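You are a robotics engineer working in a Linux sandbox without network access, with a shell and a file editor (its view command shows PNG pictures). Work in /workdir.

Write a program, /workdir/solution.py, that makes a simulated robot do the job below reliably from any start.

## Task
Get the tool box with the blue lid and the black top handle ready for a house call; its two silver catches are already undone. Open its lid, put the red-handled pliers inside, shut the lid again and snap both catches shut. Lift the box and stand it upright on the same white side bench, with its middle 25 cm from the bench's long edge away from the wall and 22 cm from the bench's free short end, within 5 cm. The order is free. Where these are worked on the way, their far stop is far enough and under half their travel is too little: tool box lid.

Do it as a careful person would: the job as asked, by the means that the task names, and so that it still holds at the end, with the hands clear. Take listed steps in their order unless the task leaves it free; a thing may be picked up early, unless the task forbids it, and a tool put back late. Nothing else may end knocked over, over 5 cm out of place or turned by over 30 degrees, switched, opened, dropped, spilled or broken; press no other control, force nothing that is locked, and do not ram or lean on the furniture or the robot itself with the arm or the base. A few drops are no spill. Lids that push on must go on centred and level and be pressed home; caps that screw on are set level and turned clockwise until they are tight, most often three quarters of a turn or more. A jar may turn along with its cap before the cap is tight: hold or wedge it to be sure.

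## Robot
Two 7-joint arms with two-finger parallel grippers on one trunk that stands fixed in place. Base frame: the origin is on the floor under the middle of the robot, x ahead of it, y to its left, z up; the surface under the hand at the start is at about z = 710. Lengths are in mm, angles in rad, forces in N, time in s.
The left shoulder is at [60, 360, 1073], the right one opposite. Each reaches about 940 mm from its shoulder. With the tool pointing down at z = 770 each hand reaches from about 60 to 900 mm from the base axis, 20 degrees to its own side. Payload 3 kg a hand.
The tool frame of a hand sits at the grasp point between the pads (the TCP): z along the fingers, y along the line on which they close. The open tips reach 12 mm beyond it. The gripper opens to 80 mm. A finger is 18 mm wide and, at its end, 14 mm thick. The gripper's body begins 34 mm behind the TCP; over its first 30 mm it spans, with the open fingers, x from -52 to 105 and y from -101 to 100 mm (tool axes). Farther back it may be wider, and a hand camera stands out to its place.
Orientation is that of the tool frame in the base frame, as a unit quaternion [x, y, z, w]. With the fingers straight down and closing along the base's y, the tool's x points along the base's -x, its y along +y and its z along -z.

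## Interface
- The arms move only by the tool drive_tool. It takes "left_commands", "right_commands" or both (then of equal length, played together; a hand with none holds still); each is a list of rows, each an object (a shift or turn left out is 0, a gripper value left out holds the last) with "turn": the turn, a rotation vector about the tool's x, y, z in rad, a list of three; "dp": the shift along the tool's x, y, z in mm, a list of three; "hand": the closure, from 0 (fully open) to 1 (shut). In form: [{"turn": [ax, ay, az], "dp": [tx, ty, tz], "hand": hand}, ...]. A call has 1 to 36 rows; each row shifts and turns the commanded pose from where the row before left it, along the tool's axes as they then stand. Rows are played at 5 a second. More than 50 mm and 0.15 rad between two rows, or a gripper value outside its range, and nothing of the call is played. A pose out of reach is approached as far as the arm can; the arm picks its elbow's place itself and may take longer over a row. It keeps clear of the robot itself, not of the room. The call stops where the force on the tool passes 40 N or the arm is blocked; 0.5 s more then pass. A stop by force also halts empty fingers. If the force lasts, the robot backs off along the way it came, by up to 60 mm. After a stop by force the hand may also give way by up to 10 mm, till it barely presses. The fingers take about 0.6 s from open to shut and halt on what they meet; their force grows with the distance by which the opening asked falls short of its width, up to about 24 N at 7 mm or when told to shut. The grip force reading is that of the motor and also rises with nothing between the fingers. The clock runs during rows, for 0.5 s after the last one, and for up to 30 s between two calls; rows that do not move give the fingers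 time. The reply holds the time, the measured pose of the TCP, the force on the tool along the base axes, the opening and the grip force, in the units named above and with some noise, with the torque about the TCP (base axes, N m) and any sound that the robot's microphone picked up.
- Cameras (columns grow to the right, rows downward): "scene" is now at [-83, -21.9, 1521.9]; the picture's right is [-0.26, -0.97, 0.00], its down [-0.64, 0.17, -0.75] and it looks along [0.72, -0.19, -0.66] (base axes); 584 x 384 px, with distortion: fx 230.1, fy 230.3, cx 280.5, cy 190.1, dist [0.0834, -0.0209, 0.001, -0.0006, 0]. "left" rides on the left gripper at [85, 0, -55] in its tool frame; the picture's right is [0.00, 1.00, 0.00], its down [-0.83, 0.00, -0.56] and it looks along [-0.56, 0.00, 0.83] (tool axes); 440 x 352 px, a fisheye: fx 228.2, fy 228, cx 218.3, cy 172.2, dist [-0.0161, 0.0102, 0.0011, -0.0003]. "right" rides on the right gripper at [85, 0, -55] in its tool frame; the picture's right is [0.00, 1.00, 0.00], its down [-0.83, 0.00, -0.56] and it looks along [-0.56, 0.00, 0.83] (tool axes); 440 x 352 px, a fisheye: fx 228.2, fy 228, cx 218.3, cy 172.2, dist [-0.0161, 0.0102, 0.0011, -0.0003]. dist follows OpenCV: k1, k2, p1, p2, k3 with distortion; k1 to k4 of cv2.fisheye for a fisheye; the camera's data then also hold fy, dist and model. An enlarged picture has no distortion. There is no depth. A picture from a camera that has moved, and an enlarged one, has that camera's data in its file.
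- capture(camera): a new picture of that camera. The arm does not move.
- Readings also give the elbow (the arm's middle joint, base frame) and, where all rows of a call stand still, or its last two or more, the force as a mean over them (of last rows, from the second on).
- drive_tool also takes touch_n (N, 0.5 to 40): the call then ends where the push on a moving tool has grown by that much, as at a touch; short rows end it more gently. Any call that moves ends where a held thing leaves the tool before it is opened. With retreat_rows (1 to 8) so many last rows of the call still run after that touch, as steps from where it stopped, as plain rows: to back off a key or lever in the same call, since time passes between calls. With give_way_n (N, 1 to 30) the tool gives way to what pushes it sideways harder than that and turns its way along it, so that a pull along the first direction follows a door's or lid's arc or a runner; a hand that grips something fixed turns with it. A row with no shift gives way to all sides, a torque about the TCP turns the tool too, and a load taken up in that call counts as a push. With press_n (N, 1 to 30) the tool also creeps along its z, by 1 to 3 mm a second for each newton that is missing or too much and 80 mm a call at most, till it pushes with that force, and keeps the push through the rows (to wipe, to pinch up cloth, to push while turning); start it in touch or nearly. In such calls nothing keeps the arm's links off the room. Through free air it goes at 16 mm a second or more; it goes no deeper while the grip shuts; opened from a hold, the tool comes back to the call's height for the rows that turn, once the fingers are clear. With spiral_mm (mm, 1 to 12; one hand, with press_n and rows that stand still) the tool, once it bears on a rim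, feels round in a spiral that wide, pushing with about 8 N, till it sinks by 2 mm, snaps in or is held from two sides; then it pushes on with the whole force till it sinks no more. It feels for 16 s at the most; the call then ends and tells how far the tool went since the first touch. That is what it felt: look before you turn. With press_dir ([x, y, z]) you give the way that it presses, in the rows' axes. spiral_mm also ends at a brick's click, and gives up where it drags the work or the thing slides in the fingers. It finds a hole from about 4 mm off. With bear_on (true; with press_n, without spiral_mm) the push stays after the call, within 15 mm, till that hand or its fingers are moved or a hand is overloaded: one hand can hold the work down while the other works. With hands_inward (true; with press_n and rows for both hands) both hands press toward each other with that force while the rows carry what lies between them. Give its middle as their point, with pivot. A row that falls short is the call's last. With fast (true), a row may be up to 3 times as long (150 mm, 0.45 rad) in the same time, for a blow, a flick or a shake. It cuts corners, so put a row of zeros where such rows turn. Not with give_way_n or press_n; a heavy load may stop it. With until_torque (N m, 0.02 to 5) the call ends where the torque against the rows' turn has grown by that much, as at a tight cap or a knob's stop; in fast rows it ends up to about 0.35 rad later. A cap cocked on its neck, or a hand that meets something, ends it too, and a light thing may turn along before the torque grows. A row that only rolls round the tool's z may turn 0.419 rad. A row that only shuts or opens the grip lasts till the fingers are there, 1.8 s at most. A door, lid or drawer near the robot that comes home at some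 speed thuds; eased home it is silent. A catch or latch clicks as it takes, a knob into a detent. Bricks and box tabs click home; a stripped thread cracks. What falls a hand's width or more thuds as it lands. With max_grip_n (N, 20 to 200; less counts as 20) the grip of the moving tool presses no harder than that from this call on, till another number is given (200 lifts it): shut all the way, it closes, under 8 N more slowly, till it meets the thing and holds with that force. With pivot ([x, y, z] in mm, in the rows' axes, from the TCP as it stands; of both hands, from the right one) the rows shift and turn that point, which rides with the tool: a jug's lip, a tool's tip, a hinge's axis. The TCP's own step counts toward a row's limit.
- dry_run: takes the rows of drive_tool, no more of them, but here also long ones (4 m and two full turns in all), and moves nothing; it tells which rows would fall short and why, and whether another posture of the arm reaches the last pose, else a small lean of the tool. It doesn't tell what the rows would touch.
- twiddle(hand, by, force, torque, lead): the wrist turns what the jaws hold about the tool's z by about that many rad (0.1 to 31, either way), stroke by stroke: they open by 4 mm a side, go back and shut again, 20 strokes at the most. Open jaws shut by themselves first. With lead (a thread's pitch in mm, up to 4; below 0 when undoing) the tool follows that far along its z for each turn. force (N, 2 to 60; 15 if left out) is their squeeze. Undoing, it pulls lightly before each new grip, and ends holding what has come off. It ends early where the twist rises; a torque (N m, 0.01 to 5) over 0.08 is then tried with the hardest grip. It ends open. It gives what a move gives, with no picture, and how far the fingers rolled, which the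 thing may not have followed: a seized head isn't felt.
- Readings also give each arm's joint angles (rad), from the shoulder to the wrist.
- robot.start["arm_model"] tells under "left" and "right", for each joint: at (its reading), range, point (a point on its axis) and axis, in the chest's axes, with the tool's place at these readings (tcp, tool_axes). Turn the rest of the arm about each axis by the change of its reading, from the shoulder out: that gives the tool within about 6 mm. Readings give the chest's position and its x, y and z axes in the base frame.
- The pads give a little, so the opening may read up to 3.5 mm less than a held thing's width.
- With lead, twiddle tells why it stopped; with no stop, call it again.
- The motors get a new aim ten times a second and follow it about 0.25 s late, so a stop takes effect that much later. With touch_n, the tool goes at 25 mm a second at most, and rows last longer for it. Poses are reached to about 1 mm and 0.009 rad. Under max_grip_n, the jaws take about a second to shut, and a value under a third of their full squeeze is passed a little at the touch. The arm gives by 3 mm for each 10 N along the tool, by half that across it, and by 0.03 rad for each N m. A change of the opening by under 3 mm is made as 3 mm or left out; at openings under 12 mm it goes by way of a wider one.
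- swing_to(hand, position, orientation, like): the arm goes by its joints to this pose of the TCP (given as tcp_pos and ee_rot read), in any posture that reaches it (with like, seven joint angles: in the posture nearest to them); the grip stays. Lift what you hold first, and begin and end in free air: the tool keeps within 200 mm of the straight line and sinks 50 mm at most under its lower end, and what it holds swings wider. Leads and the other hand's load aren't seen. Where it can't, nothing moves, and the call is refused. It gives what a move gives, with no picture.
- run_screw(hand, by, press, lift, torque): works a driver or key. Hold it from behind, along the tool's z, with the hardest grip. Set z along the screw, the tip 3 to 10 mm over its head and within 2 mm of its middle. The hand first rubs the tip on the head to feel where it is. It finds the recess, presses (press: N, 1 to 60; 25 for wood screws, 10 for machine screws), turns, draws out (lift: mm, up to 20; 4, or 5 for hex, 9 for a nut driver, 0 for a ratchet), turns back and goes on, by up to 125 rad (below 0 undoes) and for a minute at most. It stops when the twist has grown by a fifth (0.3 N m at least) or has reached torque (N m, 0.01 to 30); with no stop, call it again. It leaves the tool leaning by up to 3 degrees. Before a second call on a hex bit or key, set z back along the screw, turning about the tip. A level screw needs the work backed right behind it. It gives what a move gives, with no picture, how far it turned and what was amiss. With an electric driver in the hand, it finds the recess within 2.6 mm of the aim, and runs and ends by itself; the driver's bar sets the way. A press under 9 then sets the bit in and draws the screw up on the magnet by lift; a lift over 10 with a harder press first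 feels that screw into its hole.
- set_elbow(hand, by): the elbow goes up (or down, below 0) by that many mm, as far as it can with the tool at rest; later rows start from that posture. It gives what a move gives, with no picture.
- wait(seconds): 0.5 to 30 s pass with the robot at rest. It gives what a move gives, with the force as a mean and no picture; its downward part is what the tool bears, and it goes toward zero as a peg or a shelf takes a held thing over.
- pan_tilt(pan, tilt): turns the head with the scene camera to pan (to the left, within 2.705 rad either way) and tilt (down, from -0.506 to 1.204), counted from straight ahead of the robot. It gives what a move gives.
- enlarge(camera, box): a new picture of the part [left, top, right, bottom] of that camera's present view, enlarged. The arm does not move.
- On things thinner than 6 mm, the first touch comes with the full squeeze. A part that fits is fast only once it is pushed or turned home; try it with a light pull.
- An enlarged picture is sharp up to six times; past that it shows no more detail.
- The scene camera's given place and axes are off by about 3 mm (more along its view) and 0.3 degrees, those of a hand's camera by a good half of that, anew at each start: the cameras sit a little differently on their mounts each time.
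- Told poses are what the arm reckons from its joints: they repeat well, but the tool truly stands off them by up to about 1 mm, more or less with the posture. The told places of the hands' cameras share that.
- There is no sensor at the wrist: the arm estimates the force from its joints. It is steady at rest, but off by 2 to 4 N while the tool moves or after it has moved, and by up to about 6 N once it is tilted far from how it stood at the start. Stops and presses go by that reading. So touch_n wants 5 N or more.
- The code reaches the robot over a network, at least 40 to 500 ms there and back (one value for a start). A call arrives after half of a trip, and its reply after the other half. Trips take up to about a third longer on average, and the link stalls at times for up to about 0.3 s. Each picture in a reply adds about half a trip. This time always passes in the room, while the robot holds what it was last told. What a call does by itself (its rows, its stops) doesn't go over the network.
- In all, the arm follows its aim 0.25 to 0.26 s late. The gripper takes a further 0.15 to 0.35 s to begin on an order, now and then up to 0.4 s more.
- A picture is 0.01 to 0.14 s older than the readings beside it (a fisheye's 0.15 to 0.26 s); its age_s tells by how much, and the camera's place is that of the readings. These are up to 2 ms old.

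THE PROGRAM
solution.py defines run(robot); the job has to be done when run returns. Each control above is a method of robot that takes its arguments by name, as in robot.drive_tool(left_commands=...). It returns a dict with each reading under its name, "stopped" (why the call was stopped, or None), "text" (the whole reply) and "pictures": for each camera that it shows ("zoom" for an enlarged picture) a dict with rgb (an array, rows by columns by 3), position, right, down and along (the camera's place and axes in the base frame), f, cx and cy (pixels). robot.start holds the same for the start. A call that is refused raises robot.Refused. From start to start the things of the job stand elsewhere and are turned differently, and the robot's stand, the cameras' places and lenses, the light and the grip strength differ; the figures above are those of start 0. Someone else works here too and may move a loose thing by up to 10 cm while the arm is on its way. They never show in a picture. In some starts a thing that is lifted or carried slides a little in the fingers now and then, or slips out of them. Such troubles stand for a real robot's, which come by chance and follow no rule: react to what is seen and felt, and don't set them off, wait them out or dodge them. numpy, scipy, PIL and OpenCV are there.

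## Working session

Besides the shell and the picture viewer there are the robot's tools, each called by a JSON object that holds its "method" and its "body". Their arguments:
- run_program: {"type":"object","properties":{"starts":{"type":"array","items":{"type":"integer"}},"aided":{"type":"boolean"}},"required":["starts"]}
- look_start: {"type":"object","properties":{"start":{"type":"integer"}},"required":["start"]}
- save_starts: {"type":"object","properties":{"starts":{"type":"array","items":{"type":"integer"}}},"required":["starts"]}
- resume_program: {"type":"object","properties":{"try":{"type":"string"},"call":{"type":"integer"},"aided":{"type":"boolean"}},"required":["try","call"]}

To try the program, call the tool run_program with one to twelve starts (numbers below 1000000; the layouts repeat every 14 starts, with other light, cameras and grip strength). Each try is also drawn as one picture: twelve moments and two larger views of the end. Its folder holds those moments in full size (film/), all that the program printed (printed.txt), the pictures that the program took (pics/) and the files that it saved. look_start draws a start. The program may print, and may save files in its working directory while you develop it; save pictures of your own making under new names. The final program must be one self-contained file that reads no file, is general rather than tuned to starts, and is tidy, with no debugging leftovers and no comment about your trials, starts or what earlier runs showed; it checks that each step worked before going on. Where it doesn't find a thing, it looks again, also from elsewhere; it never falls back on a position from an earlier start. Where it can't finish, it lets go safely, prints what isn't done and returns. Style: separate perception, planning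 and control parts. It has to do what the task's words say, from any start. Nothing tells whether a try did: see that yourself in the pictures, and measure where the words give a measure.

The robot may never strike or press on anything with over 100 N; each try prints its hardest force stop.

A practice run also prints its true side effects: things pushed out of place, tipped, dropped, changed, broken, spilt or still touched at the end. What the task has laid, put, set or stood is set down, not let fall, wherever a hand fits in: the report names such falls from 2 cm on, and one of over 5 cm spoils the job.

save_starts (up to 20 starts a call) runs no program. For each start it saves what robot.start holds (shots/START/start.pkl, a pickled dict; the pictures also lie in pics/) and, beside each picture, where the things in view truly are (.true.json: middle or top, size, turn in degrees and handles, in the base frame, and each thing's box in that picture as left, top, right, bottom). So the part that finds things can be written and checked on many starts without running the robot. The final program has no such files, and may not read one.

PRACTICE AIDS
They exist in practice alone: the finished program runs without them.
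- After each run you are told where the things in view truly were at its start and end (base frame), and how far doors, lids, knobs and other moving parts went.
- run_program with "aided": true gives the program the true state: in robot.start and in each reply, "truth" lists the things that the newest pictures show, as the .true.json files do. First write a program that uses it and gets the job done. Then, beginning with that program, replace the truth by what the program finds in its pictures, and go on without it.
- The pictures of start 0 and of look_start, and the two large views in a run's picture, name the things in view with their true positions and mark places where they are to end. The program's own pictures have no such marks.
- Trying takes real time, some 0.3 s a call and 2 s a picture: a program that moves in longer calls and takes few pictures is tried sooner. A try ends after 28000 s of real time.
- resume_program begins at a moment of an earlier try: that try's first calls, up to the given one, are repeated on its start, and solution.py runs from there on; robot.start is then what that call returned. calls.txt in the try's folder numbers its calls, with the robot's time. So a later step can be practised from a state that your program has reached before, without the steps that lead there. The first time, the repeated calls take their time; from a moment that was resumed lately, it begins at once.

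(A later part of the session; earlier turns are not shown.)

View /workdir/tmp/v.png

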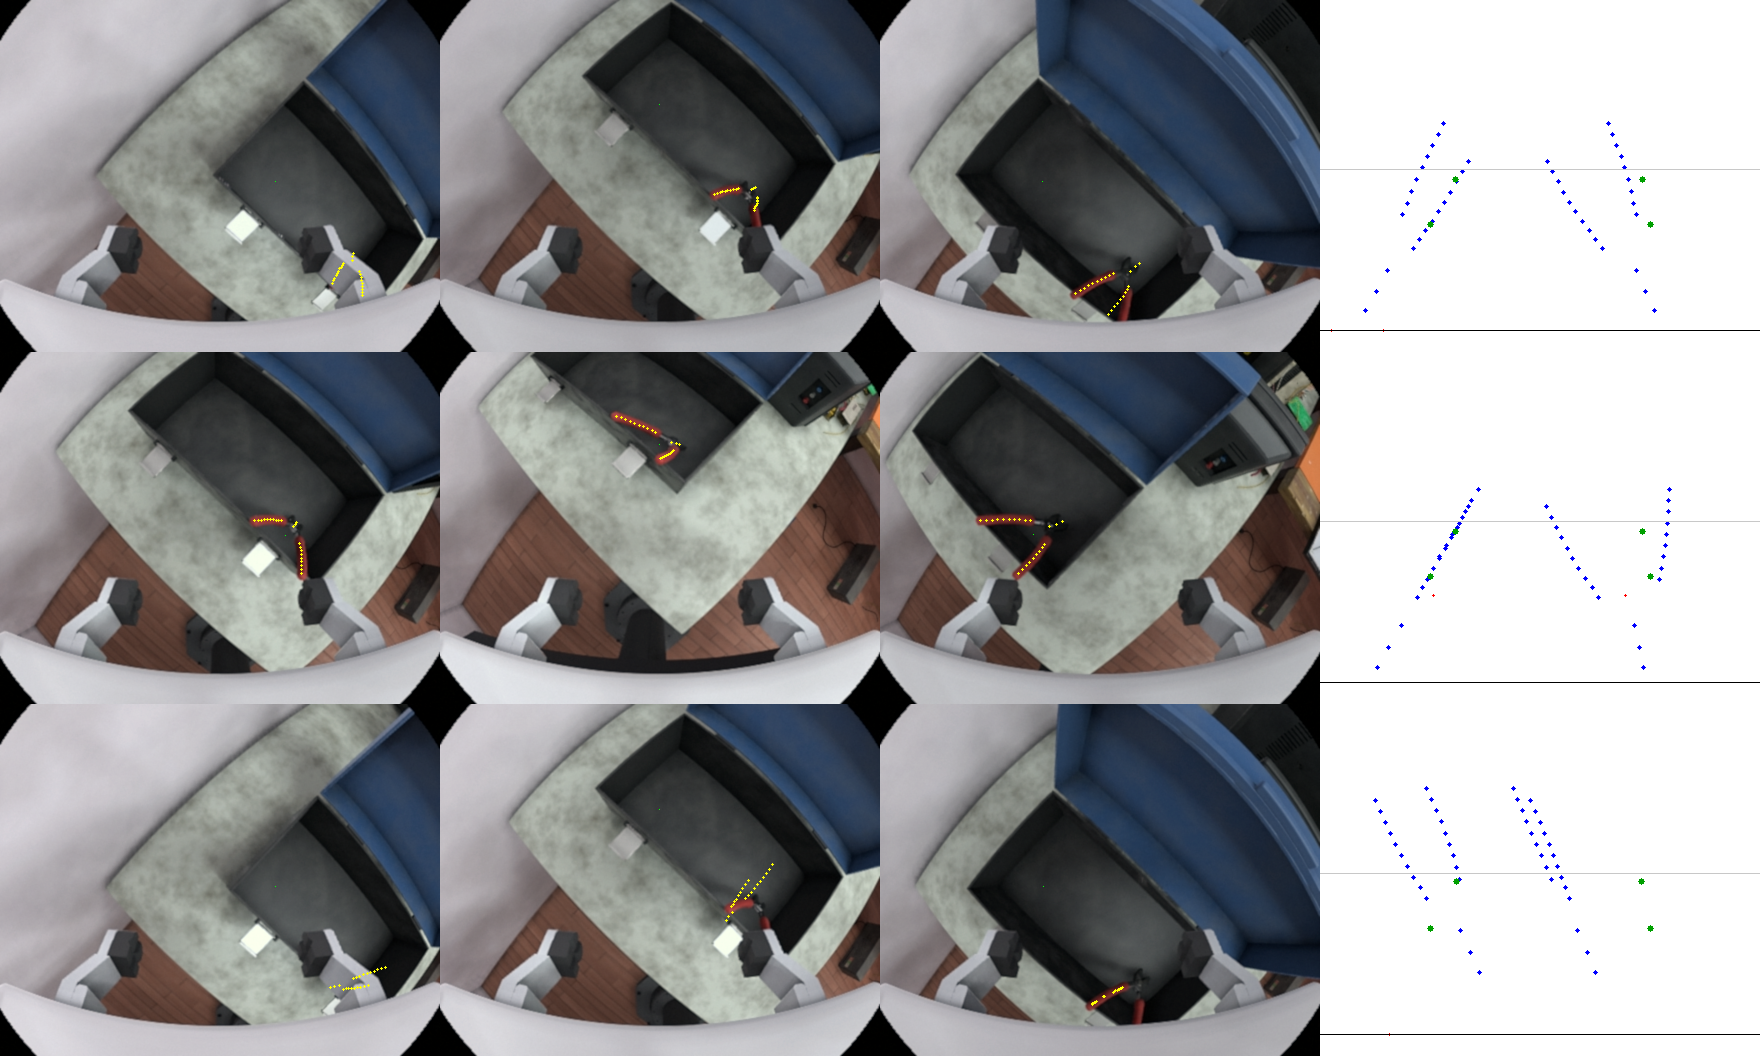

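```bash
cd /workdir; ls; wc -l src/*; cat src/e_job.py
```

```text
dev
mk.sh
pics
runs
shots
solution.py
src
start0
tmp
  187 src/a_geom.py
  599 src/b_perc.py
  253 src/c_plan.py
  307 src/c_ways.py
   90 src/d_ctrl.py
  289 src/e_job.py
 1725 total

# ------------------------------------------------------------------------------------------------
# The job
# ------------------------------------------------------------------------------------------------
SPEED, FEELING_SPEED, GENTLE_SPEED = 65.0, 25.0, 10.0
DRAG_FORCE = 14.0
ATTEMPTS = 12

# The openings that tell that the jaws hold the right thing.
TAB_GAPS, CATCH_GAPS, BAR_GAPS = ((width - 5, width + 4) for width in (TAB_WIDTH, CATCH_WIDTH, BAR_WIDTH))
PLIERS_GAPS, PLIERS_END_GAPS = (PLIERS_WIDTH - 12, PLIERS_WIDTH + 4), (6, 40)
TAB_FACE_GAPS, ANY_GAP = (4, 14), (-1, FULL_GAP)


def poses_of(way):
    return [pose for pose, _ in way]


class Job:
    """The steps of the job, each of which checks its result, and what they have got done."""

    def __init__(self, robot):
        self.planner = Planner(robot.start)
        self.control = Control(robot, self.planner)
        self.eyes = Eyes(self.control, robot.start)
        self.scene = NOWHERE
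        self.aside = None                   # where the pliers lie along the box, once they are in it
        self.latched = set()
        self.placed = False

    def steps_left(self):
        stowed = self.aside is not None
        steps = [(self.scene is NOWHERE, "find the tool box", self.survey),
                 (not stowed and self.scene.pliers is None, "find the pliers", self.find_pliers),
                 (not stowed and self.scene.lid < LID_STAYS, "open the lid", self.open_lid),
                 (not stowed, "put the pliers in", self.stow_pliers),
                 (not stowed or self.scene.lid > 0, "shut the lid", self.shut_lid),
                 (-1 not in self.latched, "snap the left catch", partial(self.latch, -1)),
                 (1 not in self.latched, "snap the right catch", partial(self.latch, 1)),
                 (not self.placed, "carry the box to its place", self.carry)]
        return [(name, step) for due, name, step in steps if due]

    # ---- Moves that all steps share
    def park(self):
        for hand in sorted(HANDS, key=lambda hand: -self.control.tool(hand)[2, 3]):
            self.control.park(hand, self.scene)

    def go_to(self, plan):
        if plan is None:
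            raise Failed("neither arm can get there")
        self.control.park(other_hand(plan.hand), self.scene)
        self.control.swing(plan.hand, plan.postures[0], self.scene)
        return plan.hand

    def can_follow(self, hand, way):
        way = [(self.control.tool(hand), way[0][1]), *way]
        return self.planner.follow(hand, way, self.control.joints(other_hand(hand)), self.control.joints(hand))

    def reach(self, make_way, options, look):
        """Brings a hand to where a way begins. Gives it, the way as seen from there, and its option."""
        for _ in range(4):
            plan = self.planner.choose(make_way, self.scene, options)
            hand = self.go_to(plan)
            self.scene = look(hand, self.scene)
            way = make_way(self.scene, plan.option)
            if distance(self.control.tool(hand), way[0][0]) < 25:
                if self.can_follow(hand, way):
                    return hand, way, plan.option
                options = [option for option in options if option is not plan.option]
        raise Failed("the hand found no way from where it looked")

    def follow(self, hand, poses, speed=SPEED, **options):
        if not self.control.move(hand, poses, speed, **options):
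            raise Failed(self.control.reply["stopped"] or "a pose was out of reach")

    @contextmanager
    def holding(self, hand, way, widths):
        """Grasps where the way says, and lets go afterwards; if it fails, where the thing was taken."""
        grasp, shut = way[1][0], False
        try:
            self.follow(hand, [way[0][0], grasp @ shift(z=-45)])
            self.control.move(hand, [grasp], FEELING_SPEED, touch_n=10)
            if distance(self.control.tool(hand), grasp) > 5:
                raise Failed("the fingers met something on the way to their hold")
            shut = widths[0] < self.control.grip(hand, 0) < widths[1]
            if not shut:
                raise Failed("the jaws missed their hold")
            yield
        except Failed:
            self.control.call("wait", seconds=1)
            if shut and self.control.gap(hand) > 5:
                self.put_back(hand, way)
            raise
        finally:
            self.control.grip(hand, FULL_GAP)
            back = self.control.aim[hand] @ inverse(way[-2][0]) @ way[-1][0]
            self.control.move(hand, [back], SPEED)

    def put_back(self, hand, way):
        poses = densify(poses_of(way[1:-1]), 10, 0.1)
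        passed = np.argmin([distance(pose, self.control.tool(hand)) for pose in poses])
        self.control.move(hand, poses[passed::-1], FEELING_SPEED, touch_n=20)

    def recover(self):
        """Clears the view and finds the box again."""
        self.park()
        if self.scene is not NOWHERE:
            self.scene = replace(self.eyes.box_from_afar(self.scene), pliers=None)

    # ---- The steps
    def survey(self):
        self.park()
        self.scene = self.eyes.bench_under_box(self.eyes.shut_box())

    def pliers_from_above(self, point):
        plan = self.planner.choose(partial(looking_way, point), self.scene, LOOK_OPTIONS)
        if plan is None:
            return None
        hand, views = self.go_to(plan), []
        for pose in poses_of(looking_way(point, self.scene, plan.option)):
            self.follow(hand, [pose])
            views.append(self.eyes.view(hand))
        return find_fallen_pliers(views, self.scene, point)

    def search_pliers(self):
        """Looks down into the box and over the bench, and once more where the pliers show."""
        points = [*apply(self.scene.box, [(40, -110, 0), (40, 110, 0)]),
                  *apply(self.scene.bench, [(250, 180, 0), (250, 550, 0)])]
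        for point in points:
            if found := self.pliers_from_above(point):
                return self.pliers_from_above(found.pliers[:3, 3]) or found
        raise Failed("the pliers were not found")

    def find_pliers(self):
        """Finds them lying on the bench or in the box; if they lean or stick out, lays them down."""
        found = self.eyes.pliers_from_afar(self.scene)
        if found and not is_in_box(found, found.pliers) and room_for(found, found.pliers, PLIERS_BULK) > 5:
            self.scene = found
            return
        found = self.search_pliers()
        if is_in_box(found, found.pliers) and pliers_height(found) < RIM_Z:
            self.aside = apply(inverse(found.box), found.pliers[:3, 3])[1]
        elif pliers_height(found) < 45:
            self.scene = replace(found, pliers=flat_pose(*found.pliers[:2, 3], heading(found.pliers)))
        else:
            self.lay_pliers_down(found)
            self.park()

    def lay_pliers_down(self, found):
        plan = self.planner.choose(laying_way, found, laying_options(found))
        hand = self.go_to(plan)
        way, (place, grip) = laying_way(found, plan.option), plan.option
        self.control.grip(hand, highest_end(found)[1])
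        with self.holding(hand, way, PLIERS_END_GAPS):
            self.follow(hand, [*poses_of(way[2:4]), raised(way[4][0], 10)])
            self.control.move(hand, [raised(way[4][0], -HANGING / 2)], FEELING_SPEED, touch_n=6)
            radius = HANGING + self.control.tool(hand)[2, 3] - way[4][0][2, 3]
            self.control.move(hand, laying_arc(place, grip, radius + 3), FEELING_SPEED, touch_n=20)

    def make_pliers_handy(self, opened):
        """Moves the pliers, unless they can be stowed in the opened box from where they lie."""
        for _ in range(3):
            if are_handy(self.planner, opened):
                return
            options = shift_options(self.planner, opened)
            if self.planner.choose(shift_way, self.scene, options):
                self.shift_pliers(options)
                return
            self.drag_pliers()
            opened = replace(opened, pliers=self.scene.pliers, spread=self.scene.spread)
        raise Failed("the pliers are not free to be taken")

    def shift_pliers(self, options):
        hand, way, (place, *_) = self.reach(shift_way, options, self.eyes.pliers_from_hand)
        with self.holding(hand, way, PLIERS_GAPS):
            self.follow(hand, poses_of(way[2:-2]))
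            self.control.move(hand, [way[-2][0]], GENTLE_SPEED, touch_n=6)
        self.scene = self.eyes.pliers_from_hand(hand, replace(self.scene, pliers=place))

    def drag_pliers(self):
        hand, way, (place, *_) = self.reach(drag_way, drag_options(self.scene), self.eyes.pliers_from_hand)
        above, first, last, _ = poses_of(way)
        self.control.grip(hand, 0)
        self.control.move(hand, [above, first @ shift(z=-30)], SPEED)
        self.control.move(hand, [first @ shift(z=6)], FEELING_SPEED, touch_n=6)
        if distance(self.control.tool(hand), first) < 8:
            self.control.rub(hand, last[:3, 3] - first[:3, 3], DRAG_FORCE, FEELING_SPEED)
        self.control.move(hand, [self.control.aim[hand] @ shift(z=-distance(above, first))], SPEED)
        self.control.grip(hand, FULL_GAP)
        self.scene = self.eyes.pliers_from_hand(hand, replace(self.scene, pliers=place))

    def open_lid(self):
        opened = with_lid_open(self.planner, self.scene)
        self.make_pliers_handy(opened)
        if distance(opened.box, self.scene.box) > 1:
            self.pull_box(distance(opened.box, self.scene.box) + 6)
            return
        hand, way, _ = self.reach(opening_way, LID_OPTIONS, self.eyes.box_from_hand)
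        with self.holding(hand, way, TAB_GAPS):
            self.follow(hand, poses_of(way[2:-2]))
            self.control.move(hand, [way[-2][0]], FEELING_SPEED, touch_n=10)
            self.scene = way[-1][1]
        self.scene = self.eyes.box_from_hand(hand, self.scene)

    def pull_box(self, length):
        hand, way, _ = self.reach(partial(pulling_way, length), PULL_OPTIONS, self.eyes.box_from_hand)
        with self.holding(hand, way, TAB_FACE_GAPS):
            self.follow(hand, poses_of(way[2:-1]), FEELING_SPEED)
            self.scene = way[-1][1]
        self.scene = self.eyes.box_from_hand(hand, self.scene)

    def stow_pliers(self):
        self.make_pliers_handy(self.scene)
        hand, way, (aside, about, _) = self.reach(stow_way, STOW_OPTIONS, self.eyes.pliers_from_hand)
        poses, taken = poses_of(way), inverse(pliers_grip())
        risen = next(i for i in range(2, len(poses)) if poses[i][2, 3] > BENCH_Z + HIGH)
        with self.holding(hand, way, PLIERS_GAPS):
            self.follow(hand, poses[2:risen + 1])
            hanging = apply(poses[risen] @ self.eyes.held_pliers(hand, taken), PLIERS_BULK[:, :3])
            if hanging[:, 2].min() < BENCH_Z + RIM_Z + 15:
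                raise Failed("the pliers hang too low to pass the rim")
            self.follow(hand, poses[risen + 1:-2])
            along = apply(inverse(self.eyes.held_pliers(hand, taken)), (0, 0, 8))[0]
            down = stowed_pose(self.scene, aside, about) @ pliers_grip(np.clip(along, HOLD - 10, HOLD + 14))
            self.follow(hand, [raised(down, HIGH - FLOOR_Z)])
            self.follow(hand, [raised(down, 20)], FEELING_SPEED, touch_n=10)
            self.control.move(hand, [raised(down, -2)], GENTLE_SPEED, touch_n=6)
        self.aside = pliers_in_box(self.eyes.view(hand), self.scene)
        if self.aside is None:
            raise Failed("the pliers are not seen in the box")

    def shut_lid(self):
        hand, way, _ = self.reach(shutting_way, LID_OPTIONS, self.eyes.box_from_hand)
        with self.holding(hand, way, TAB_GAPS):
            self.follow(hand, poses_of(way[2:-2]))
            self.control.move(hand, [raised(way[-2][0], -3)], GENTLE_SPEED / 2, touch_n=10)
            if distance(self.control.tool(hand), way[-2][0]) > 8:
                self.aside = None
                raise Failed("something is in the lid's way")
            self.scene = way[-1][1]
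        self.scene = self.eyes.box_from_hand(hand, self.scene)

    def latch(self, side):
        look = partial(self.eyes.catch_from_hand, side)
        clicks = self.control.clicks
        if self.scene.catch(side) > 2 * CATCH_UP:
            hand, way, _ = self.reach(partial(swing_way, side), SWING_OPTIONS, look)
            with self.holding(hand, way, CATCH_GAPS):
                self.follow(hand, poses_of(way[2:-1]), 40)
                self.scene = way[-1][1]
        hand, way, _ = self.reach(partial(squeeze_way, side), SQUEEZE_OPTIONS, look)
        with self.holding(hand, way, ANY_GAP):
            for pose in poses_of(way[2:-1]):
                if self.control.clicks == clicks:
                    self.control.move(hand, [pose], GENTLE_SPEED)
        if self.control.clicks == clicks:
            self.scene = look(hand, self.scene)
            if self.scene.catch(side) > CATCH_UP / 2:
                raise Failed("the catch did not snap")
        self.scene = self.scene.with_catch(side, 0.0)
        self.latched.add(side)

    def carry(self):
        hand, way, _ = self.reach(partial(carry_way, self.aside), CARRY_OPTIONS, self.eyes.box_from_hand)
        with self.holding(hand, way, BAR_GAPS):
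            self.follow(hand, poses_of(way[2:-2]))
            self.control.move(hand, [raised(way[-2][0], -3)], GENTLE_SPEED, touch_n=20)
            self.scene = way[-1][1]
        self.recover()
        self.placed = distance(self.scene.box, goal_pose(self.scene, False)) < 25
        if not self.placed:
            raise Failed("the box is not in its place")


def run(robot):
    job, attempts = Job(robot), Counter()
    while steps := job.steps_left():
        name, step = steps[0]
        attempts[name] += 1
        if attempts[name] > ATTEMPTS:
            print("Not done:", ", ".join(name for name, _ in steps))
            return
        try:
            step()
        except Failed as failure:
            print(f"Could not {name}: {failure}")
            with suppress(Failed):
                job.recover()
    print("The tool box is packed, latched and in its place.")
```

```bash
cd /workdir; cat src/b_perc.py
```

```text
# ------------------------------------------------------------------------------------------------
# Perception
# ------------------------------------------------------------------------------------------------
def blueness(rgb):
    return (rgb[..., 2] - rgb[..., 0]) / (rgb.sum(axis=-1) + 30)


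def redness(rgb):
    red, green, blue = np.moveaxis(rgb, -1, 0)
    return (red - green - np.maximum(green - blue, 0)) / (red + green + blue + 30)


BLUE, RED = 0.075, 0.18


def white_balance(picture):
    """Gains that take a camera's colour cast out of the walls and other pale things."""
    rgb = picture["rgb"].reshape(-1, 3).astype(float)
    pale = np.median(rgb[(rgb.min(axis=1) > np.median(rgb.min(axis=1))) & (rgb.max(axis=1) < 250)], axis=0)
    return pale.mean() / pale


def sample(image, pixels):
    return map_coordinates(image, [pixels[..., 1], pixels[..., 0]], order=1, mode="nearest")


class View:
    """A picture with its camera, and the blocks of the robot that stand in front of the things."""

    def __init__(self, camera, picture, gains):
        self.camera = camera
        self.rgb = (picture["rgb"] * gains).astype(np.float32)
        self.red = redness(cv2.GaussianBlur(self.rgb, (0, 0), 0.7))
        self.size = np.array(self.rgb.shape[1::-1])
        self.origin = np.array(picture["position"], float)
        self.axes = np.array([picture[axis] for axis in ("right", "down", "along")], float)
        self.focal = np.array([picture["f"], picture.get("fy", picture["f"])], float)
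        self.centre = np.array([picture["cx"], picture["cy"]]) - 0.5        # pixels count from their middles
        self.fisheye = picture.get("model") == "fisheye"
        self.dist = np.array(picture.get("dist", np.zeros(5)), float)
        self.screens = []

    def project(self, points):
        x, y, z = np.moveaxis((points - self.origin) @ self.axes.T, -1, 0)
        if self.fisheye:
            radius = np.hypot(x, y) + 1e-9
            angle = np.minimum(np.arctan2(radius, z), 1.6)
            scale = angle * np.polyval([*self.dist[::-1], 1], angle ** 2) / radius
            x, y = x * scale, y * scale
        else:
            z = np.maximum(z, np.hypot(x, y) / 2 + 1e-9)
            x, y = x / z, y / z
            k1, k2, p1, p2, k3 = self.dist
            r2 = x * x + y * y
            scale = np.polyval([k3, k2, k1, 1], r2) + 2 * p1 * y + 2 * p2 * x
            x, y = x * scale + p2 * r2, y * scale + p1 * r2
        return np.stack([x, y], axis=-1) * self.focal + self.centre

    def rays(self, pixels):
        flat = ((pixels - self.centre) / self.focal).reshape(-1, 2)
        if self.fisheye:
            angle = radius = np.linalg.norm(flat, axis=1) + 1e-9
            for _ in range(6):
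                angle = radius / np.polyval([*self.dist[::-1], 1], np.minimum(angle, 1.6) ** 2)
            rays = np.column_stack([flat * (np.sin(angle) / radius)[:, None], np.cos(angle)])
        else:
            flat = cv2.undistortPoints(flat[:, None], np.eye(3), self.dist)[:, 0]
            rays = np.column_stack([flat, np.ones(len(flat))])
        rays = rays @ self.axes
        return (rays / np.linalg.norm(rays, axis=1, keepdims=True)).reshape(*pixels.shape[:-1], 3)

    def on_level(self, pixels, height):
        """Where the pixels' rays meet a level plane that high over the bench."""
        rays = self.rays(pixels)
        return self.origin + rays * (BENCH_Z + height - self.origin[2]) / np.minimum(rays[..., 2:], -1e-3)

    def shows(self, pixels, border=3):
        inside = ((pixels > border) & (pixels < self.size - 1 - border)).all(axis=-1)
        if self.fisheye:
            inside &= np.linalg.norm(pixels - self.centre, axis=-1) < 0.555 * self.size[0] - border
        return inside

    def colours(self, pixels):
        return np.stack([sample(self.rgb[..., i], pixels) for i in range(3)], axis=-1)

    def first_hits(self, rays, blocks):
        """For each ray, the index of the first block that it meets, or -1, and the distance."""
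        index, depth = np.full(rays.shape[:-1], -1), np.full(rays.shape[:-1], np.inf)
        for i, (pose, half) in enumerate(blocks):
            eye, way = (self.origin - pose[:3, 3]) @ pose[:3, :3], rays @ pose[:3, :3] + 1e-12
            low, high = (-half - eye) / way, (half - eye) / way
            enter, leave = np.minimum(low, high).max(axis=-1), np.maximum(low, high).min(axis=-1)
            hit = (0 < enter) & (enter < leave) & (enter < depth)
            index[hit], depth[hit] = i, enter[hit]
        return index, depth

    def frame_round(self, points):
        """The part of the picture to enlarge so that it holds the points."""
        pixels = self.project(points)
        low, high = pixels.min(axis=0), pixels.max(axis=0)
        half = self.size / 2 * np.clip(((high - low + 20) / self.size).max(), 1 / 6, 1)
        middle = np.clip((low + high) / 2, half, self.size - half)
        return [int(value) for value in (*(middle - half), *(middle + half))]


def hand_screens(tool, gap):
    """A hand's body and fingers, as its own camera has them in view."""
    return [block(tool, (-30, -105, -100), (26, 105, -33))] + [
        block(tool, (-12, side * (gap / 2 - 1), low), (12, side * (gap / 2 + width), high))
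        for side in SIDES for low, high, width in ((-34, -6, 29), (-6, TIP + 2, 20))]


def mount_error(view, tool, gap):
    """How far a hand's camera sits from its told place, in the tool's axes, as its fingers show it."""
    seam = np.vstack([np.linspace((9, 9, -4), (9, 9, 7), 14), np.linspace((7, 8.2, -6), (-7, 8.2, -6), 14)])
    off_pad = np.repeat([(0, 1, 0), (0, 0, -1)], 14, axis=0)
    error = np.zeros(3)
    for step in (1.0, 0.3, 0.1):
        errors = error + step * np.array(list(itertools.product(range(-5, 6), repeat=3)))
        contrast = 0
        for side, sign in itertools.product(SIDES, repeat=2):
            points = (seam + (0, gap / 2, 0) + sign * max(step, 0.5) * off_pad) * (1, side, 1)
            colours = view.colours(view.project(apply(tool, points - errors[:, None])))
            contrast = contrast + sign * np.sqrt(colours.sum(axis=-1)).mean(axis=1)
        error = errors[np.argmax(contrast - 0.03 * np.sum(errors ** 2, axis=1))]
    return error


def softened(misses, scale):
    """Residuals for a least-squares fit in which the misses far over the scale count little."""
    return np.sign(misses) * np.sqrt(np.log1p((misses / scale) ** 2)) * scale


def corners(part):
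    pose, half = part
    return apply(pose, half * np.array(list(itertools.product(SIDES, repeat=3))))


def blobs(mask, smallest):
    """The connected parts of a mask as arrays of pixels, the largest first."""
    count, labels, stats, _ = cv2.connectedComponentsWithStats(mask.astype(np.uint8))
    order = sorted(range(1, count), key=lambda i: -stats[i, cv2.CC_STAT_AREA])
    return [np.argwhere(labels == i)[:, ::-1] for i in order if stats[i, cv2.CC_STAT_AREA] >= smallest]


# ---- The bench
def top_view(view, frame, xs, ys):
    """The points of a grid in a frame's plane, indexed by x and y, and their colours."""
    points = apply(frame, np.stack(np.meshgrid(xs, ys, [0.0], indexing="ij"), axis=-1)[:, :, 0])
    pixels = view.project(points)
    return points, view.colours(pixels) * view.shows(pixels)[..., None]


def paleness(rgb):
    """High on the bench top, low on the brown floor and on dark things."""
    return np.maximum(rgb[..., 1] - 2.5 * np.maximum(rgb[..., 0] - rgb[..., 1], 0), 0)


def find_bench(view, box):
    """The bench's frame, from the pale square corner that has the box within it; or None."""
    step, length = 4.0, 90
    grid = np.arange(-1000, 400, step)
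    reach = int(BENCH_DEPTH / step)

    def best_corner(angle):
        frame = flat_pose(*box[:2, 3], angle)
        pale = paleness(top_view(view, raised(frame, -BENCH_SLAB / 2), grid, grid)[1])
        pale = np.minimum(pale / (np.percentile(pale[170:330, 170:330], 85) + 1), 0.8)
        edges = []
        for image in (pale, pale.T):
            step_up = np.zeros_like(image)
            step_up[2:-2] = image[3:-1] + image[4:] - image[1:-3] - image[:-4]
            sums = np.cumsum(step_up, axis=1)
            edges.append(np.maximum(np.roll(sums, -length, axis=1) - sums, 0) / (2 * length))
        score = np.sqrt(edges[0] * edges[1].T)[:240, 240 - reach + 15:240]
        i, j = np.unravel_index(score.argmax(), score.shape)
        return score[i, j], angle, frame @ shift(grid[i], grid[j + 240 - reach + 15])

    outward = np.degrees(np.arctan2(box[1, 3], box[0, 3]))
    best = max((best_corner(outward + angle) for angle in range(-120, 30, 3)), key=lambda found: found[0])
    best = max((best_corner(best[1] + angle) for angle in np.arange(-2.5, 2.6, 0.5)), key=lambda found: found[0])
    return best[2] if best[0] > 0.25 else None


def find_free_length(view, scene):
    """How far from its short end the bench is bare of dark things other than the box."""
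    xs, ys = np.arange(30, 900, 3.0), np.arange(40, BENCH_DEPTH - 40, 3.0)
    points, colours = top_view(view, scene.bench, xs, ys)
    shade = [(pose, half + 12) for _, (pose, half) in box_parts(scene)]
    seen = view.first_hits(points - view.origin, shade)[0] < 0
    bright = colours.max(axis=-1)
    dark = seen & (bright < 0.42 * np.median(bright[:100][seen[:100]])) & (redness(colours) < RED / 2)
    dark = cv2.morphologyEx(dark.astype(np.uint8), cv2.MORPH_OPEN, np.ones((14, 5), np.uint8))
    rows = np.flatnonzero(dark.any(axis=1))
    return xs[rows[0]] if len(rows) else xs[-1]


# ---- The box
def guess_box(view, scene, lids, headings):
    """The scene with that box and lid angle for which the lid best covers a blue patch; or None."""
    blue = cv2.morphologyEx((blueness(cv2.blur(view.rgb, (3, 3))) > BLUE).astype(np.uint8),
                            cv2.MORPH_CLOSE, np.ones((5, 5), np.uint8))
    best, least = None, 0.3
    for patch in blobs(blue, 300)[:4]:
        hull = cv2.convexHull(patch.astype(np.float32))[:, 0]
        for lid, angle in itertools.product(lids, headings):
            part = block(turn("z", angle) @ lid_pose(lid), (-HALF_DEPTH, -HALF_LENGTH, RIM_Z),
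                         (HALF_DEPTH, HALF_LENGTH, LID_Z))
            aim = view.on_level((hull.min(axis=0) + hull.max(axis=0)) / 2, part[0][2, 3])
            place = aim - part[0][:3, 3]
            for _ in range(3):
                outline = cv2.convexHull(view.project(corners(part) + place).astype(np.float32))[:, 0]
                place += aim - view.on_level((outline.min(axis=0) + outline.max(axis=0)) / 2, part[0][2, 3])
            common = cv2.intersectConvexConvex(hull, outline)[0]
            misfit = 1 - common / (cv2.contourArea(hull) + cv2.contourArea(outline) - common)
            if misfit < least and np.hypot(*place[:2]) < 1300:
                best, least = replace(scene, box=flat_pose(*place[:2], angle), lid=lid), misfit
    return best


Outline = namedtuple("Outline", "part place normal length lengthwise inner outer")


def outline_samples(view, scene, colours):
    """Points on the box's edges where one of the colours is seen to end.

    Gives each point's part and its place on that part; in the picture, its normal, pointing out of
    the colour, and its share of the edge's length; whether the edge runs along the box; and the
    colours on its inner and its outer side.
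    """
    parts = box_parts(scene)
    owner, local, onward = [], [], []
    for i, (_, (_, half)) in enumerate(parts):
        for axis, (a, b) in itertools.product(range(3), itertools.product(SIDES, repeat=2)):
            spacing = 7.0 if half[axis] > 30 else 2.5
            count = int(2 * half[axis] / spacing)
            for along in (np.arange(count) + 0.5) / max(count, 1) * 2 - 1:
                owner.append(i)
                local.append(half * np.roll((along, a, b), axis))
                onward.append(spacing * np.eye(3)[axis])
    owner, local, onward = np.array(owner), np.array(local), np.array(onward)
    points = part_points(parts, owner, local)
    pixels = view.project(points)
    tangent = view.project(part_points(parts, owner, local + onward)) - pixels
    length = np.linalg.norm(tangent, axis=1) + 1e-9
    normal = tangent[:, ::-1] * (1, -1) / length[:, None]
    names = np.array([name for name, _ in parts] + ["robot"] * len(view.screens) + ["room"])
    blocks = [part for _, part in parts] + view.screens
    across = pixels[:, None] + normal[:, None] * np.array([-2.5, -0.4, 0.4, 2.5])[:, None]
    seen = names[view.first_hits(view.rays(across), blocks)[0]]
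    depth = view.first_hits(points - view.origin, [(pose, half - 0.2) for pose, half in blocks])[1]
    good = ((depth > 1) & view.shows(pixels, 5) & (seen != "robot").all(axis=1)
            & (seen[:, 0] == seen[:, 1]) & (seen[:, 1] != seen[:, 2]) & (seen[:, 2] == seen[:, 3])
            & np.isin(names[owner], colours))
    rank = {"blue": 0, "silver": 1, "dark": 2, "room": 3, "robot": 4}
    flip = np.array([rank[a] > rank[b] for a, b in seen[:, 1:3]])
    normal[flip], seen[flip] = -normal[flip], seen[flip, ::-1]
    return Outline(*(field[good] for field in (owner, local, normal, length, onward[:, 1] > 0, *seen.T[1:3])))


def part_points(parts, owner, local):
    poses = np.array([pose for _, (pose, _) in parts])[owner]
    return np.einsum("nij,nj->ni", poses[:, :3, :3], local) + poses[:, :3, 3]


def find_edges(view, pixels, outline, reach):
    """Where, along its normal, each expected edge lies, and which ones were found."""
    steps = np.arange(-reach - 2, reach + 2.1, 0.5)
    line = pixels[:, None] + outline.normal[:, None] * steps[:, None]
    beside = outline.normal[:, None, ::-1] * (1, -1)
    rgb = sum(view.colours(line + beside * offset) for offset in (-1, 0, 1)) / 3
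    inside, outside = rgb[:, :-8], rgb[:, 8:]
    slope = np.linalg.norm(rgb[:, 5:-3] - rgb[:, 3:-5], axis=-1)
    ratio = (outside.sum(axis=-1) + 15) / (inside.sum(axis=-1) + 15)
    fits = np.select(
        [kind[:, None] for kind in (outline.inner == "blue", outline.inner == "dark", outline.outer == "dark")],
        [(blueness(inside) > BLUE) & (blueness(outside) < 0.6 * blueness(inside)),
         (ratio > 1.4) & (blueness(inside) < BLUE), ratio < 0.8], False)
    fits &= view.shows(line[:, 4:-4])
    steps = steps[4:-4]
    best = np.argmax(fits * np.sqrt(slope) / (1 + (steps / reach) ** 2), axis=1)
    rows = np.arange(len(best))
    before, peak, after = (slope[rows, np.clip(best + i, 0, len(steps) - 1)] for i in (-1, 0, 1))
    fine = np.clip(0.25 * (after - before) / np.maximum(2 * peak - before - after, 1e-6), -0.5, 0.5)
    return pixels + outline.normal * (steps[best] + fine)[:, None], fits[rows, best]


def fit_outline(view, vary, scales, colours, reaches):
    """Fits the scene that vary() makes of some numbers, each about its scale, to the picture.

    Gives the numbers, the outline and which of its points were found where they should be.
    """
    def placed(numbers):
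        return view.project(part_points(box_parts(vary(numbers)), outline.part, outline.place))
< truncated lines 295-300 >
... 5, 0.7))
        return np.r_[soft * np.sqrt(60 / len(found)), numbers / scales]

    numbers = np.zeros(len(scales))
    for reach in reaches:
        outline = outline_samples(view, vary(numbers), colours)
        if len(outline.part) < 15:
            return numbers, outline, np.zeros(len(outline.part), bool)
        edges, found = find_edges(view, placed(numbers), outline, reach)
        numbers = least_squares(residuals, numbers, x_scale=scales, max_nfev=15).x
    return numbers, outline, found & (np.abs(misses(numbers)) < 2)


def share(outline, hits, among):
    """The part of the length of some edges that was found."""
    return (outline.length * hits)[among].sum() / max(outline.length[among].sum(), 25)


def fit_box(view, scene):
    """The scene with the box and, if it is open, its lid as the picture has them; or None."""
    def vary(numbers):
        x, y, z, angle, lid = numbers
        return replace(scene, box=scene.box @ shift(x, y, z) @ turn("z", angle),
                       lid=scene.lid and scene.lid + lid)

    numbers, outline, hits = fit_outline(view, vary, np.array([15, 15, 2, 4, 10]), ("blue", "dark"), (24, 12, 5, 3))
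    blue, crosswise = share(outline, hits, outline.inner == "blue"), share(outline, hits, ~outline.lengthwise)
    return vary(numbers * (1, 1, 0, 1, 1)) if blue > 0.55 and crosswise > 0.42 and abs(numbers[2]) < 8 else None


def shows_catches(view, box):
    """Whether the box's dark front has something bright before it where the open catches would be."""
    def brightest(y):
        spots = apply(box, list(itertools.product(range(104, 150, 2), y + np.arange(-16, 17, 4), [87])))
        body = block(box, (-HALF_DEPTH, 10 - HALF_LENGTH, 15), (HALF_DEPTH, HALF_LENGTH - 10, RIM_Z))
        before_body = view.first_hits(spots - view.origin, [body])[0] == 0
        return np.percentile(np.r_[0, view.colours(view.project(spots[before_body])).mean(axis=1)], 92)

    catches, between = (sum(brightest(side * y) for side in SIDES) for y in (CATCH_PIVOT[1], CATCH_PIVOT[1] / 2))
    return catches > 1.15 * (between + 10)


def fit_box_either_way(view, scene):
    """Like fit_box, for a shut box of which it isn't known which side has the catches."""
    x, y, _ = apply(inverse(scene.box), view.origin)
    if abs(x) < abs(y) / 4:                 # neither long side can be seen from here
        return None
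    near = scene.box if x > 0 else scene.box @ turn("z", 180)
    facing_us = fit_box(view, replace(scene, box=near))
    if facing_us and shows_catches(view, facing_us.box):
        return facing_us
    return fit_box(view, replace(scene, box=near @ turn("z", 180)))


def fit_catch(view, scene, side):
    """The angle at which a catch is seen, or None; where the view leaves doubt, the angle expected."""
    def quality(angle):
        guess = scene.with_catch(side, angle)
        outline = outline_samples(view, guess, ("silver",))
        points = part_points(box_parts(guess), outline.part, outline.place)
        pixels = view.project(points)
        edges, found = find_edges(view, pixels, outline, 4)
        own = side * apply(inverse(scene.box), points)[:, 1] > 0
        hits = found / (1 + np.sum((edges - pixels) ** 2, axis=1) / 9)
        return share(outline, hits, own & ((outline.inner == "blue") | (outline.outer == "dark")))

    best, angle = max((quality(angle) - abs(angle - scene.catch(side)) / 600, angle)
                      for angle in (*range(0, 15), *range(15, 91, 3)))
    return angle if best > 0.4 else None


# ---- The pliers
def red_mask(view, allowed):
    """The red patches that allowed() takes, from their pixels."""
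    mask = np.zeros(view.rgb.shape[:2], np.uint8)
    for patch in blobs(view.red > RED, 12):
        if allowed(patch):
            mask[patch[:, 1], patch[:, 0]] = 1
    return mask


def edge_rays(view, mask, fades_to):
    """Rays along the edge of a red mask, where the redness falls that low and the hand is not in the way."""
    rows, columns = np.argwhere(mask[:, 1:] != mask[:, :-1]), np.argwhere(mask[1:] != mask[:-1])
    pixels = np.vstack([rows[:, ::-1] + (0.5, 0), columns[:, ::-1] + (0, 0.5)])
    sharp = sample(cv2.erode(view.red, np.ones((5, 5))), pixels) < fades_to
    pixels = pixels[sharp & view.shows(pixels)][::1 + len(pixels) // 400]
    rays = view.rays(pixels) if len(pixels) else np.empty((0, 3))
    return rays[view.first_hits(rays, view.screens)[0] < 0]


def fit_handles(sights, vary, scales, stages=(3.0, 1.0)):
    """Fits the pliers' pose and spread that vary() makes of some numbers to rays that graze the handles.

    Takes the rays by their views. Gives how well they fit, from 0 to 1, the pose and the spread.
    """
    def centres(numbers):
        pose, spread = vary(numbers)
        return apply(pose, handle_centres(spread))

    def misses(numbers):
        points = centres(numbers)
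        squared = np.vstack([np.sum((points - view.origin) ** 2, axis=1) - (rays @ (points - view.origin).T) ** 2
                             for view, rays in sights.items()])
        return (np.sqrt(np.maximum(squared, 0)) - PLIERS_HANDLES[:, 3]).min(axis=1)

    def residuals(numbers, scale):
        return np.r_[softened(misses(numbers), scale) * np.sqrt(60 / count), numbers / scales]

    def covered(view, points):
        pixels = view.project(points)
        seen = view.shows(pixels) & (view.first_hits(points - view.origin, view.screens)[1] > 1)
        return np.sum(sample(view.red, pixels[seen]) > RED / 3) / max(seen.sum(), 15)

    numbers, count = np.zeros(len(scales)), sum(map(len, sights.values()))
    if count < 30:
        return 0.0, *vary(numbers)
    for scale in stages:
        numbers = least_squares(residuals, numbers, x_scale=scales / 10, max_nfev=25, args=(scale,)).x
    cover = max(covered(view, centres(numbers)) for view in sights)
    return cover * np.mean(1 / (1 + (misses(numbers) / 2) ** 2)), *vary(numbers)


def red_spots(view, scene):
    """Places on the free part of the bench that are red, the largest first."""
    xs, ys = np.arange(8, scene.free_length - 10, 3.0), np.arange(8, BENCH_DEPTH - 8, 3.0)
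    points, colours = top_view(view, raised(scene.bench, 8), xs, ys)
    red = cv2.morphologyEx((redness(colours) > RED / 2).astype(np.uint8), cv2.MORPH_CLOSE, np.ones((13, 13)))
    return [points[patch[:, 1], patch[:, 0]].mean(axis=0) for patch in blobs(red, 25)]


def guess_pliers(view, mask):
    """For each of many headings, how well handles can cover the mask, with their pose and spread."""
    middle = view.on_level(np.argwhere(mask)[::5, ::-1].astype(float), 8).mean(axis=0)
    nudges = np.array(list(itertools.product(range(-24, 25, 3), range(-24, 25, 3), [0])))
    depth = np.sqrt(cv2.distanceTransform(mask, cv2.DIST_L2, 3))
    for angle, spread in itertools.product(range(0, 360, 6), (0, 8, 16, 24)):
        pose = flat_pose(*middle[:2], angle) @ shift(-36)
        pixels = view.project(apply(pose, handle_centres(spread)[::7]) + nudges[:, None])
        cover = sample(depth, pixels).mean(axis=1)
        yield cover.max(), shift(*nudges[cover.argmax()]) @ pose, spread


def find_pliers(view, scene, spot, within):
    """The scene with the pliers as they are seen to lie on the bench near a spot; or None."""
    def lies_near(patch):
        places = view.on_level(patch.astype(float), 8)
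        extent = np.ptp(places, axis=0).max()
        return np.linalg.norm(places.mean(axis=0)[:2] - spot[:2]) < within and 15 < extent < 150

    def vary(pose, spread, numbers):
        return pose @ shift(*numbers[:3]) @ turn("z", numbers[3]), spread + numbers[4]

    mask = red_mask(view, lies_near)
    if mask.sum() < 60:
        return None
    guesses = sorted(guess_pliers(view, mask), key=lambda guess: -guess[0])
    reversed_guess = next(guess for guess in guesses if guess[1][:3, 0] @ guesses[0][1][:3, 0] < 0)
    fits = [fit_handles({view: edge_rays(view, mask, RED)}, partial(vary, pose, spread), np.array([30, 30, 1, 20, 10]))
            for _, pose, spread in (guesses[0], reversed_guess)]
    quality, pose, spread = max(fits, key=lambda fit: fit[0])
    return replace(scene, pliers=flat_pose(*pose[:2, 3], heading(pose)), spread=spread) if quality > 0.65 else None


def find_held_pliers(view, tool, load):
    """The pliers' pose in the tool's frame, starting from how they were taken; or None."""
    def vary(sag, numbers):
        x, y, z, droop, swivel = numbers
        return tool @ shift(x, y, z + 8) @ turn("y", droop + sag) @ turn("z", swivel) @ shift(z=-8) @ load, 0.0

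    rays = edge_rays(view, red_mask(view, lambda patch: len(patch) > 250), RED / 3)     # not along highlights
    fits = [fit_handles({view: rays}, partial(vary, sag), np.array([10, 2, 2, 15, 3])) for sag in (0, -20, -40)]
    quality, pose, _ = max(fits, key=lambda fit: fit[0])
    return inverse(tool) @ pose if quality > 0.5 else None


def find_fallen_pliers(views, scene, spot):
    """The scene with the pliers near a spot, however they lie or lean, from several views; or None."""
    def lies_near(view, patch):
        place = view.on_level(patch.mean(axis=0), RIM_Z / 2)
        x, y, _ = apply(inverse(scene.bench), place)
        return np.linalg.norm((place - spot)[:2]) < 300 and min(x, y) > -20 and x < scene.free_length

    def vary(start, numbers):
        x, y, z, roll, tilt, angle, spread = numbers
        pose = start @ shift(x, y, z) @ turn("z", angle) @ turn("y", tilt) @ turn("x", roll)
        return pose @ shift(-36, 0, -8), abs(15 + spread)

    sights = {view: edge_rays(view, red_mask(view, partial(lies_near, view)), RED)[::2] for view in views}
    sights = {view: rays for view, rays in sights.items() if len(rays) > 15}
    if len(sights) < 2:
        return None
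    across = [np.eye(3) - np.outer(*[rays.mean(axis=0)] * 2) for rays in sights.values()]
    middle = np.linalg.solve(sum(across), sum(plane @ view.origin for plane, view in zip(across, sights)))
    starts = [shift(*middle) @ turn("z", angle) @ turn("y", tilt) @ turn("x", roll) for angle, (tilt, roll)
              in itertools.product(range(0, 360, 45), ((0, 0), (-55, 0), (-55, 60), (-55, -60), (50, 0)))]
    fits = [fit_handles(sights, partial(vary, start), np.array([60, 60, 60, 60, 60, 60, 12]), (12.0, 2.0))
            for start in starts]
    quality, pose, spread = max(fits, key=lambda fit: fit[0] * (apply(fit[1], PLIERS_HEAD)[2] > BENCH_Z - 10))
    return replace(scene, pliers=pose, spread=spread) if quality > 0.55 else None


def pliers_in_box(view, scene):
    """Where along the open box red handles are seen within its walls; or None."""
    xs, ys = np.arange(-HALF_DEPTH + 8, HALF_DEPTH - 7, 3.0), np.arange(-HALF_LENGTH + 8, HALF_LENGTH - 7, 3.0)
    points, colours = top_view(view, raised(scene.box, FLOOR_Z + 8), xs, ys)
    seen = view.first_hits(points - view.origin, box_blocks(scene) + view.screens)[1] > 1
    red = np.argwhere(seen & (redness(colours) > RED))
    return ys[red[:, 1]].mean() if len(red) > 33 else None


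class Eyes:
    """Takes pictures and brings the scene up to date with them."""

    def __init__(self, control, start):
        self.control, self.head = control, start["head pan, tilt"]
        self.gains = {camera: white_balance(picture) for camera, picture in start["pictures"].items()}
        self.mounts = {hand: mount_error(View(hand, start["pictures"][hand], self.gains[hand]),
                                         control.tool(hand), control.gap(hand)) for hand in HANDS}

    def view(self, camera, frame=None):
        view = View(camera, self.control.picture(camera, frame), self.gains[camera])
        if camera in HANDS:
            tool = self.control.tool(camera)
            view.origin += tool[:3, :3] @ self.mounts[camera]
            view.screens = hand_screens(tool, self.control.gap(camera))
        return view

    def head_views(self):
        """Views from the head, turned one way after another."""
        for pan, tilt in ((0, 0), (0.35, 0.1), (-0.35, 0.1)):
            self.control.turn_head(self.head[0] + pan, self.head[1] + tilt)
            yield self.view("scene")

    def wide_views(self):
        """Views from the head, and then from the hands."""
        return itertools.chain(self.head_views(), map(self.view, HANDS))

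    def enlarged(self, view, blocks):
        return self.view(view.camera, view.frame_round(np.vstack([corners(part) for part in blocks])))

    def shut_box(self):
        """A scene with nothing but the shut box."""
        for view in self.wide_views():
            guessed = guess_box(view, NOWHERE, [0], range(0, 180, 5))
            found = guessed and fit_box_either_way(self.enlarged(view, box_blocks(guessed)), guessed)
            if found:
                return found
        raise Failed("the tool box was not found")

    def bench_under_box(self, scene):
        for view in self.head_views():
            bench = find_bench(view, scene.box)
            if bench is not None:
                scene = replace(scene, bench=bench)
                return replace(scene, free_length=find_free_length(view, scene))
        raise Failed("the bench was not found")

    def box_from_afar(self, scene):
        for view in self.wide_views():
            guessed = guess_box(view, scene, (0, 70, 85, LID_OPEN), heading(scene.box) + np.arange(-60, 61, 5))
            found = guessed and fit_box(self.enlarged(view, box_blocks(guessed)), guessed)
            if found:
                return found
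        raise Failed("the tool box was not found")

    def pliers_from_afar(self, scene):
        for view in self.wide_views():
            for spot in red_spots(view, scene)[:3]:
                close = self.enlarged(view, [block(shift(*spot), (-90, -90, -5), (90, 90, 5))])
                found = find_pliers(close, scene, spot, 80)
                if found:
                    return found
        return None

    def box_from_hand(self, hand, scene):
        found = fit_box(self.view(hand), scene)
        if not found:
            raise Failed("the tool box is not as expected")
        return found

    def catch_from_hand(self, side, hand, scene):
        view = self.view(hand)
        found = fit_box(view, scene)
        angle = found and fit_catch(view, found, side)
        if angle is None:
            raise Failed("the catch is not where expected")
        return found.with_catch(side, CATCH_OPEN if angle > 75 else angle)

    def held_pliers(self, hand, load):
        """Where the held pliers are in the tool's frame; as they were taken, if that can't be seen."""
        seen = find_held_pliers(self.view(hand), self.control.tool(hand), load)
        return load if seen is None else seen

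    def pliers_from_hand(self, hand, scene):
        found = find_pliers(self.view(hand), scene, scene.pliers[:3, 3], 220)
        if not found:
            raise Failed("the pliers are not where they were")
        return found
```

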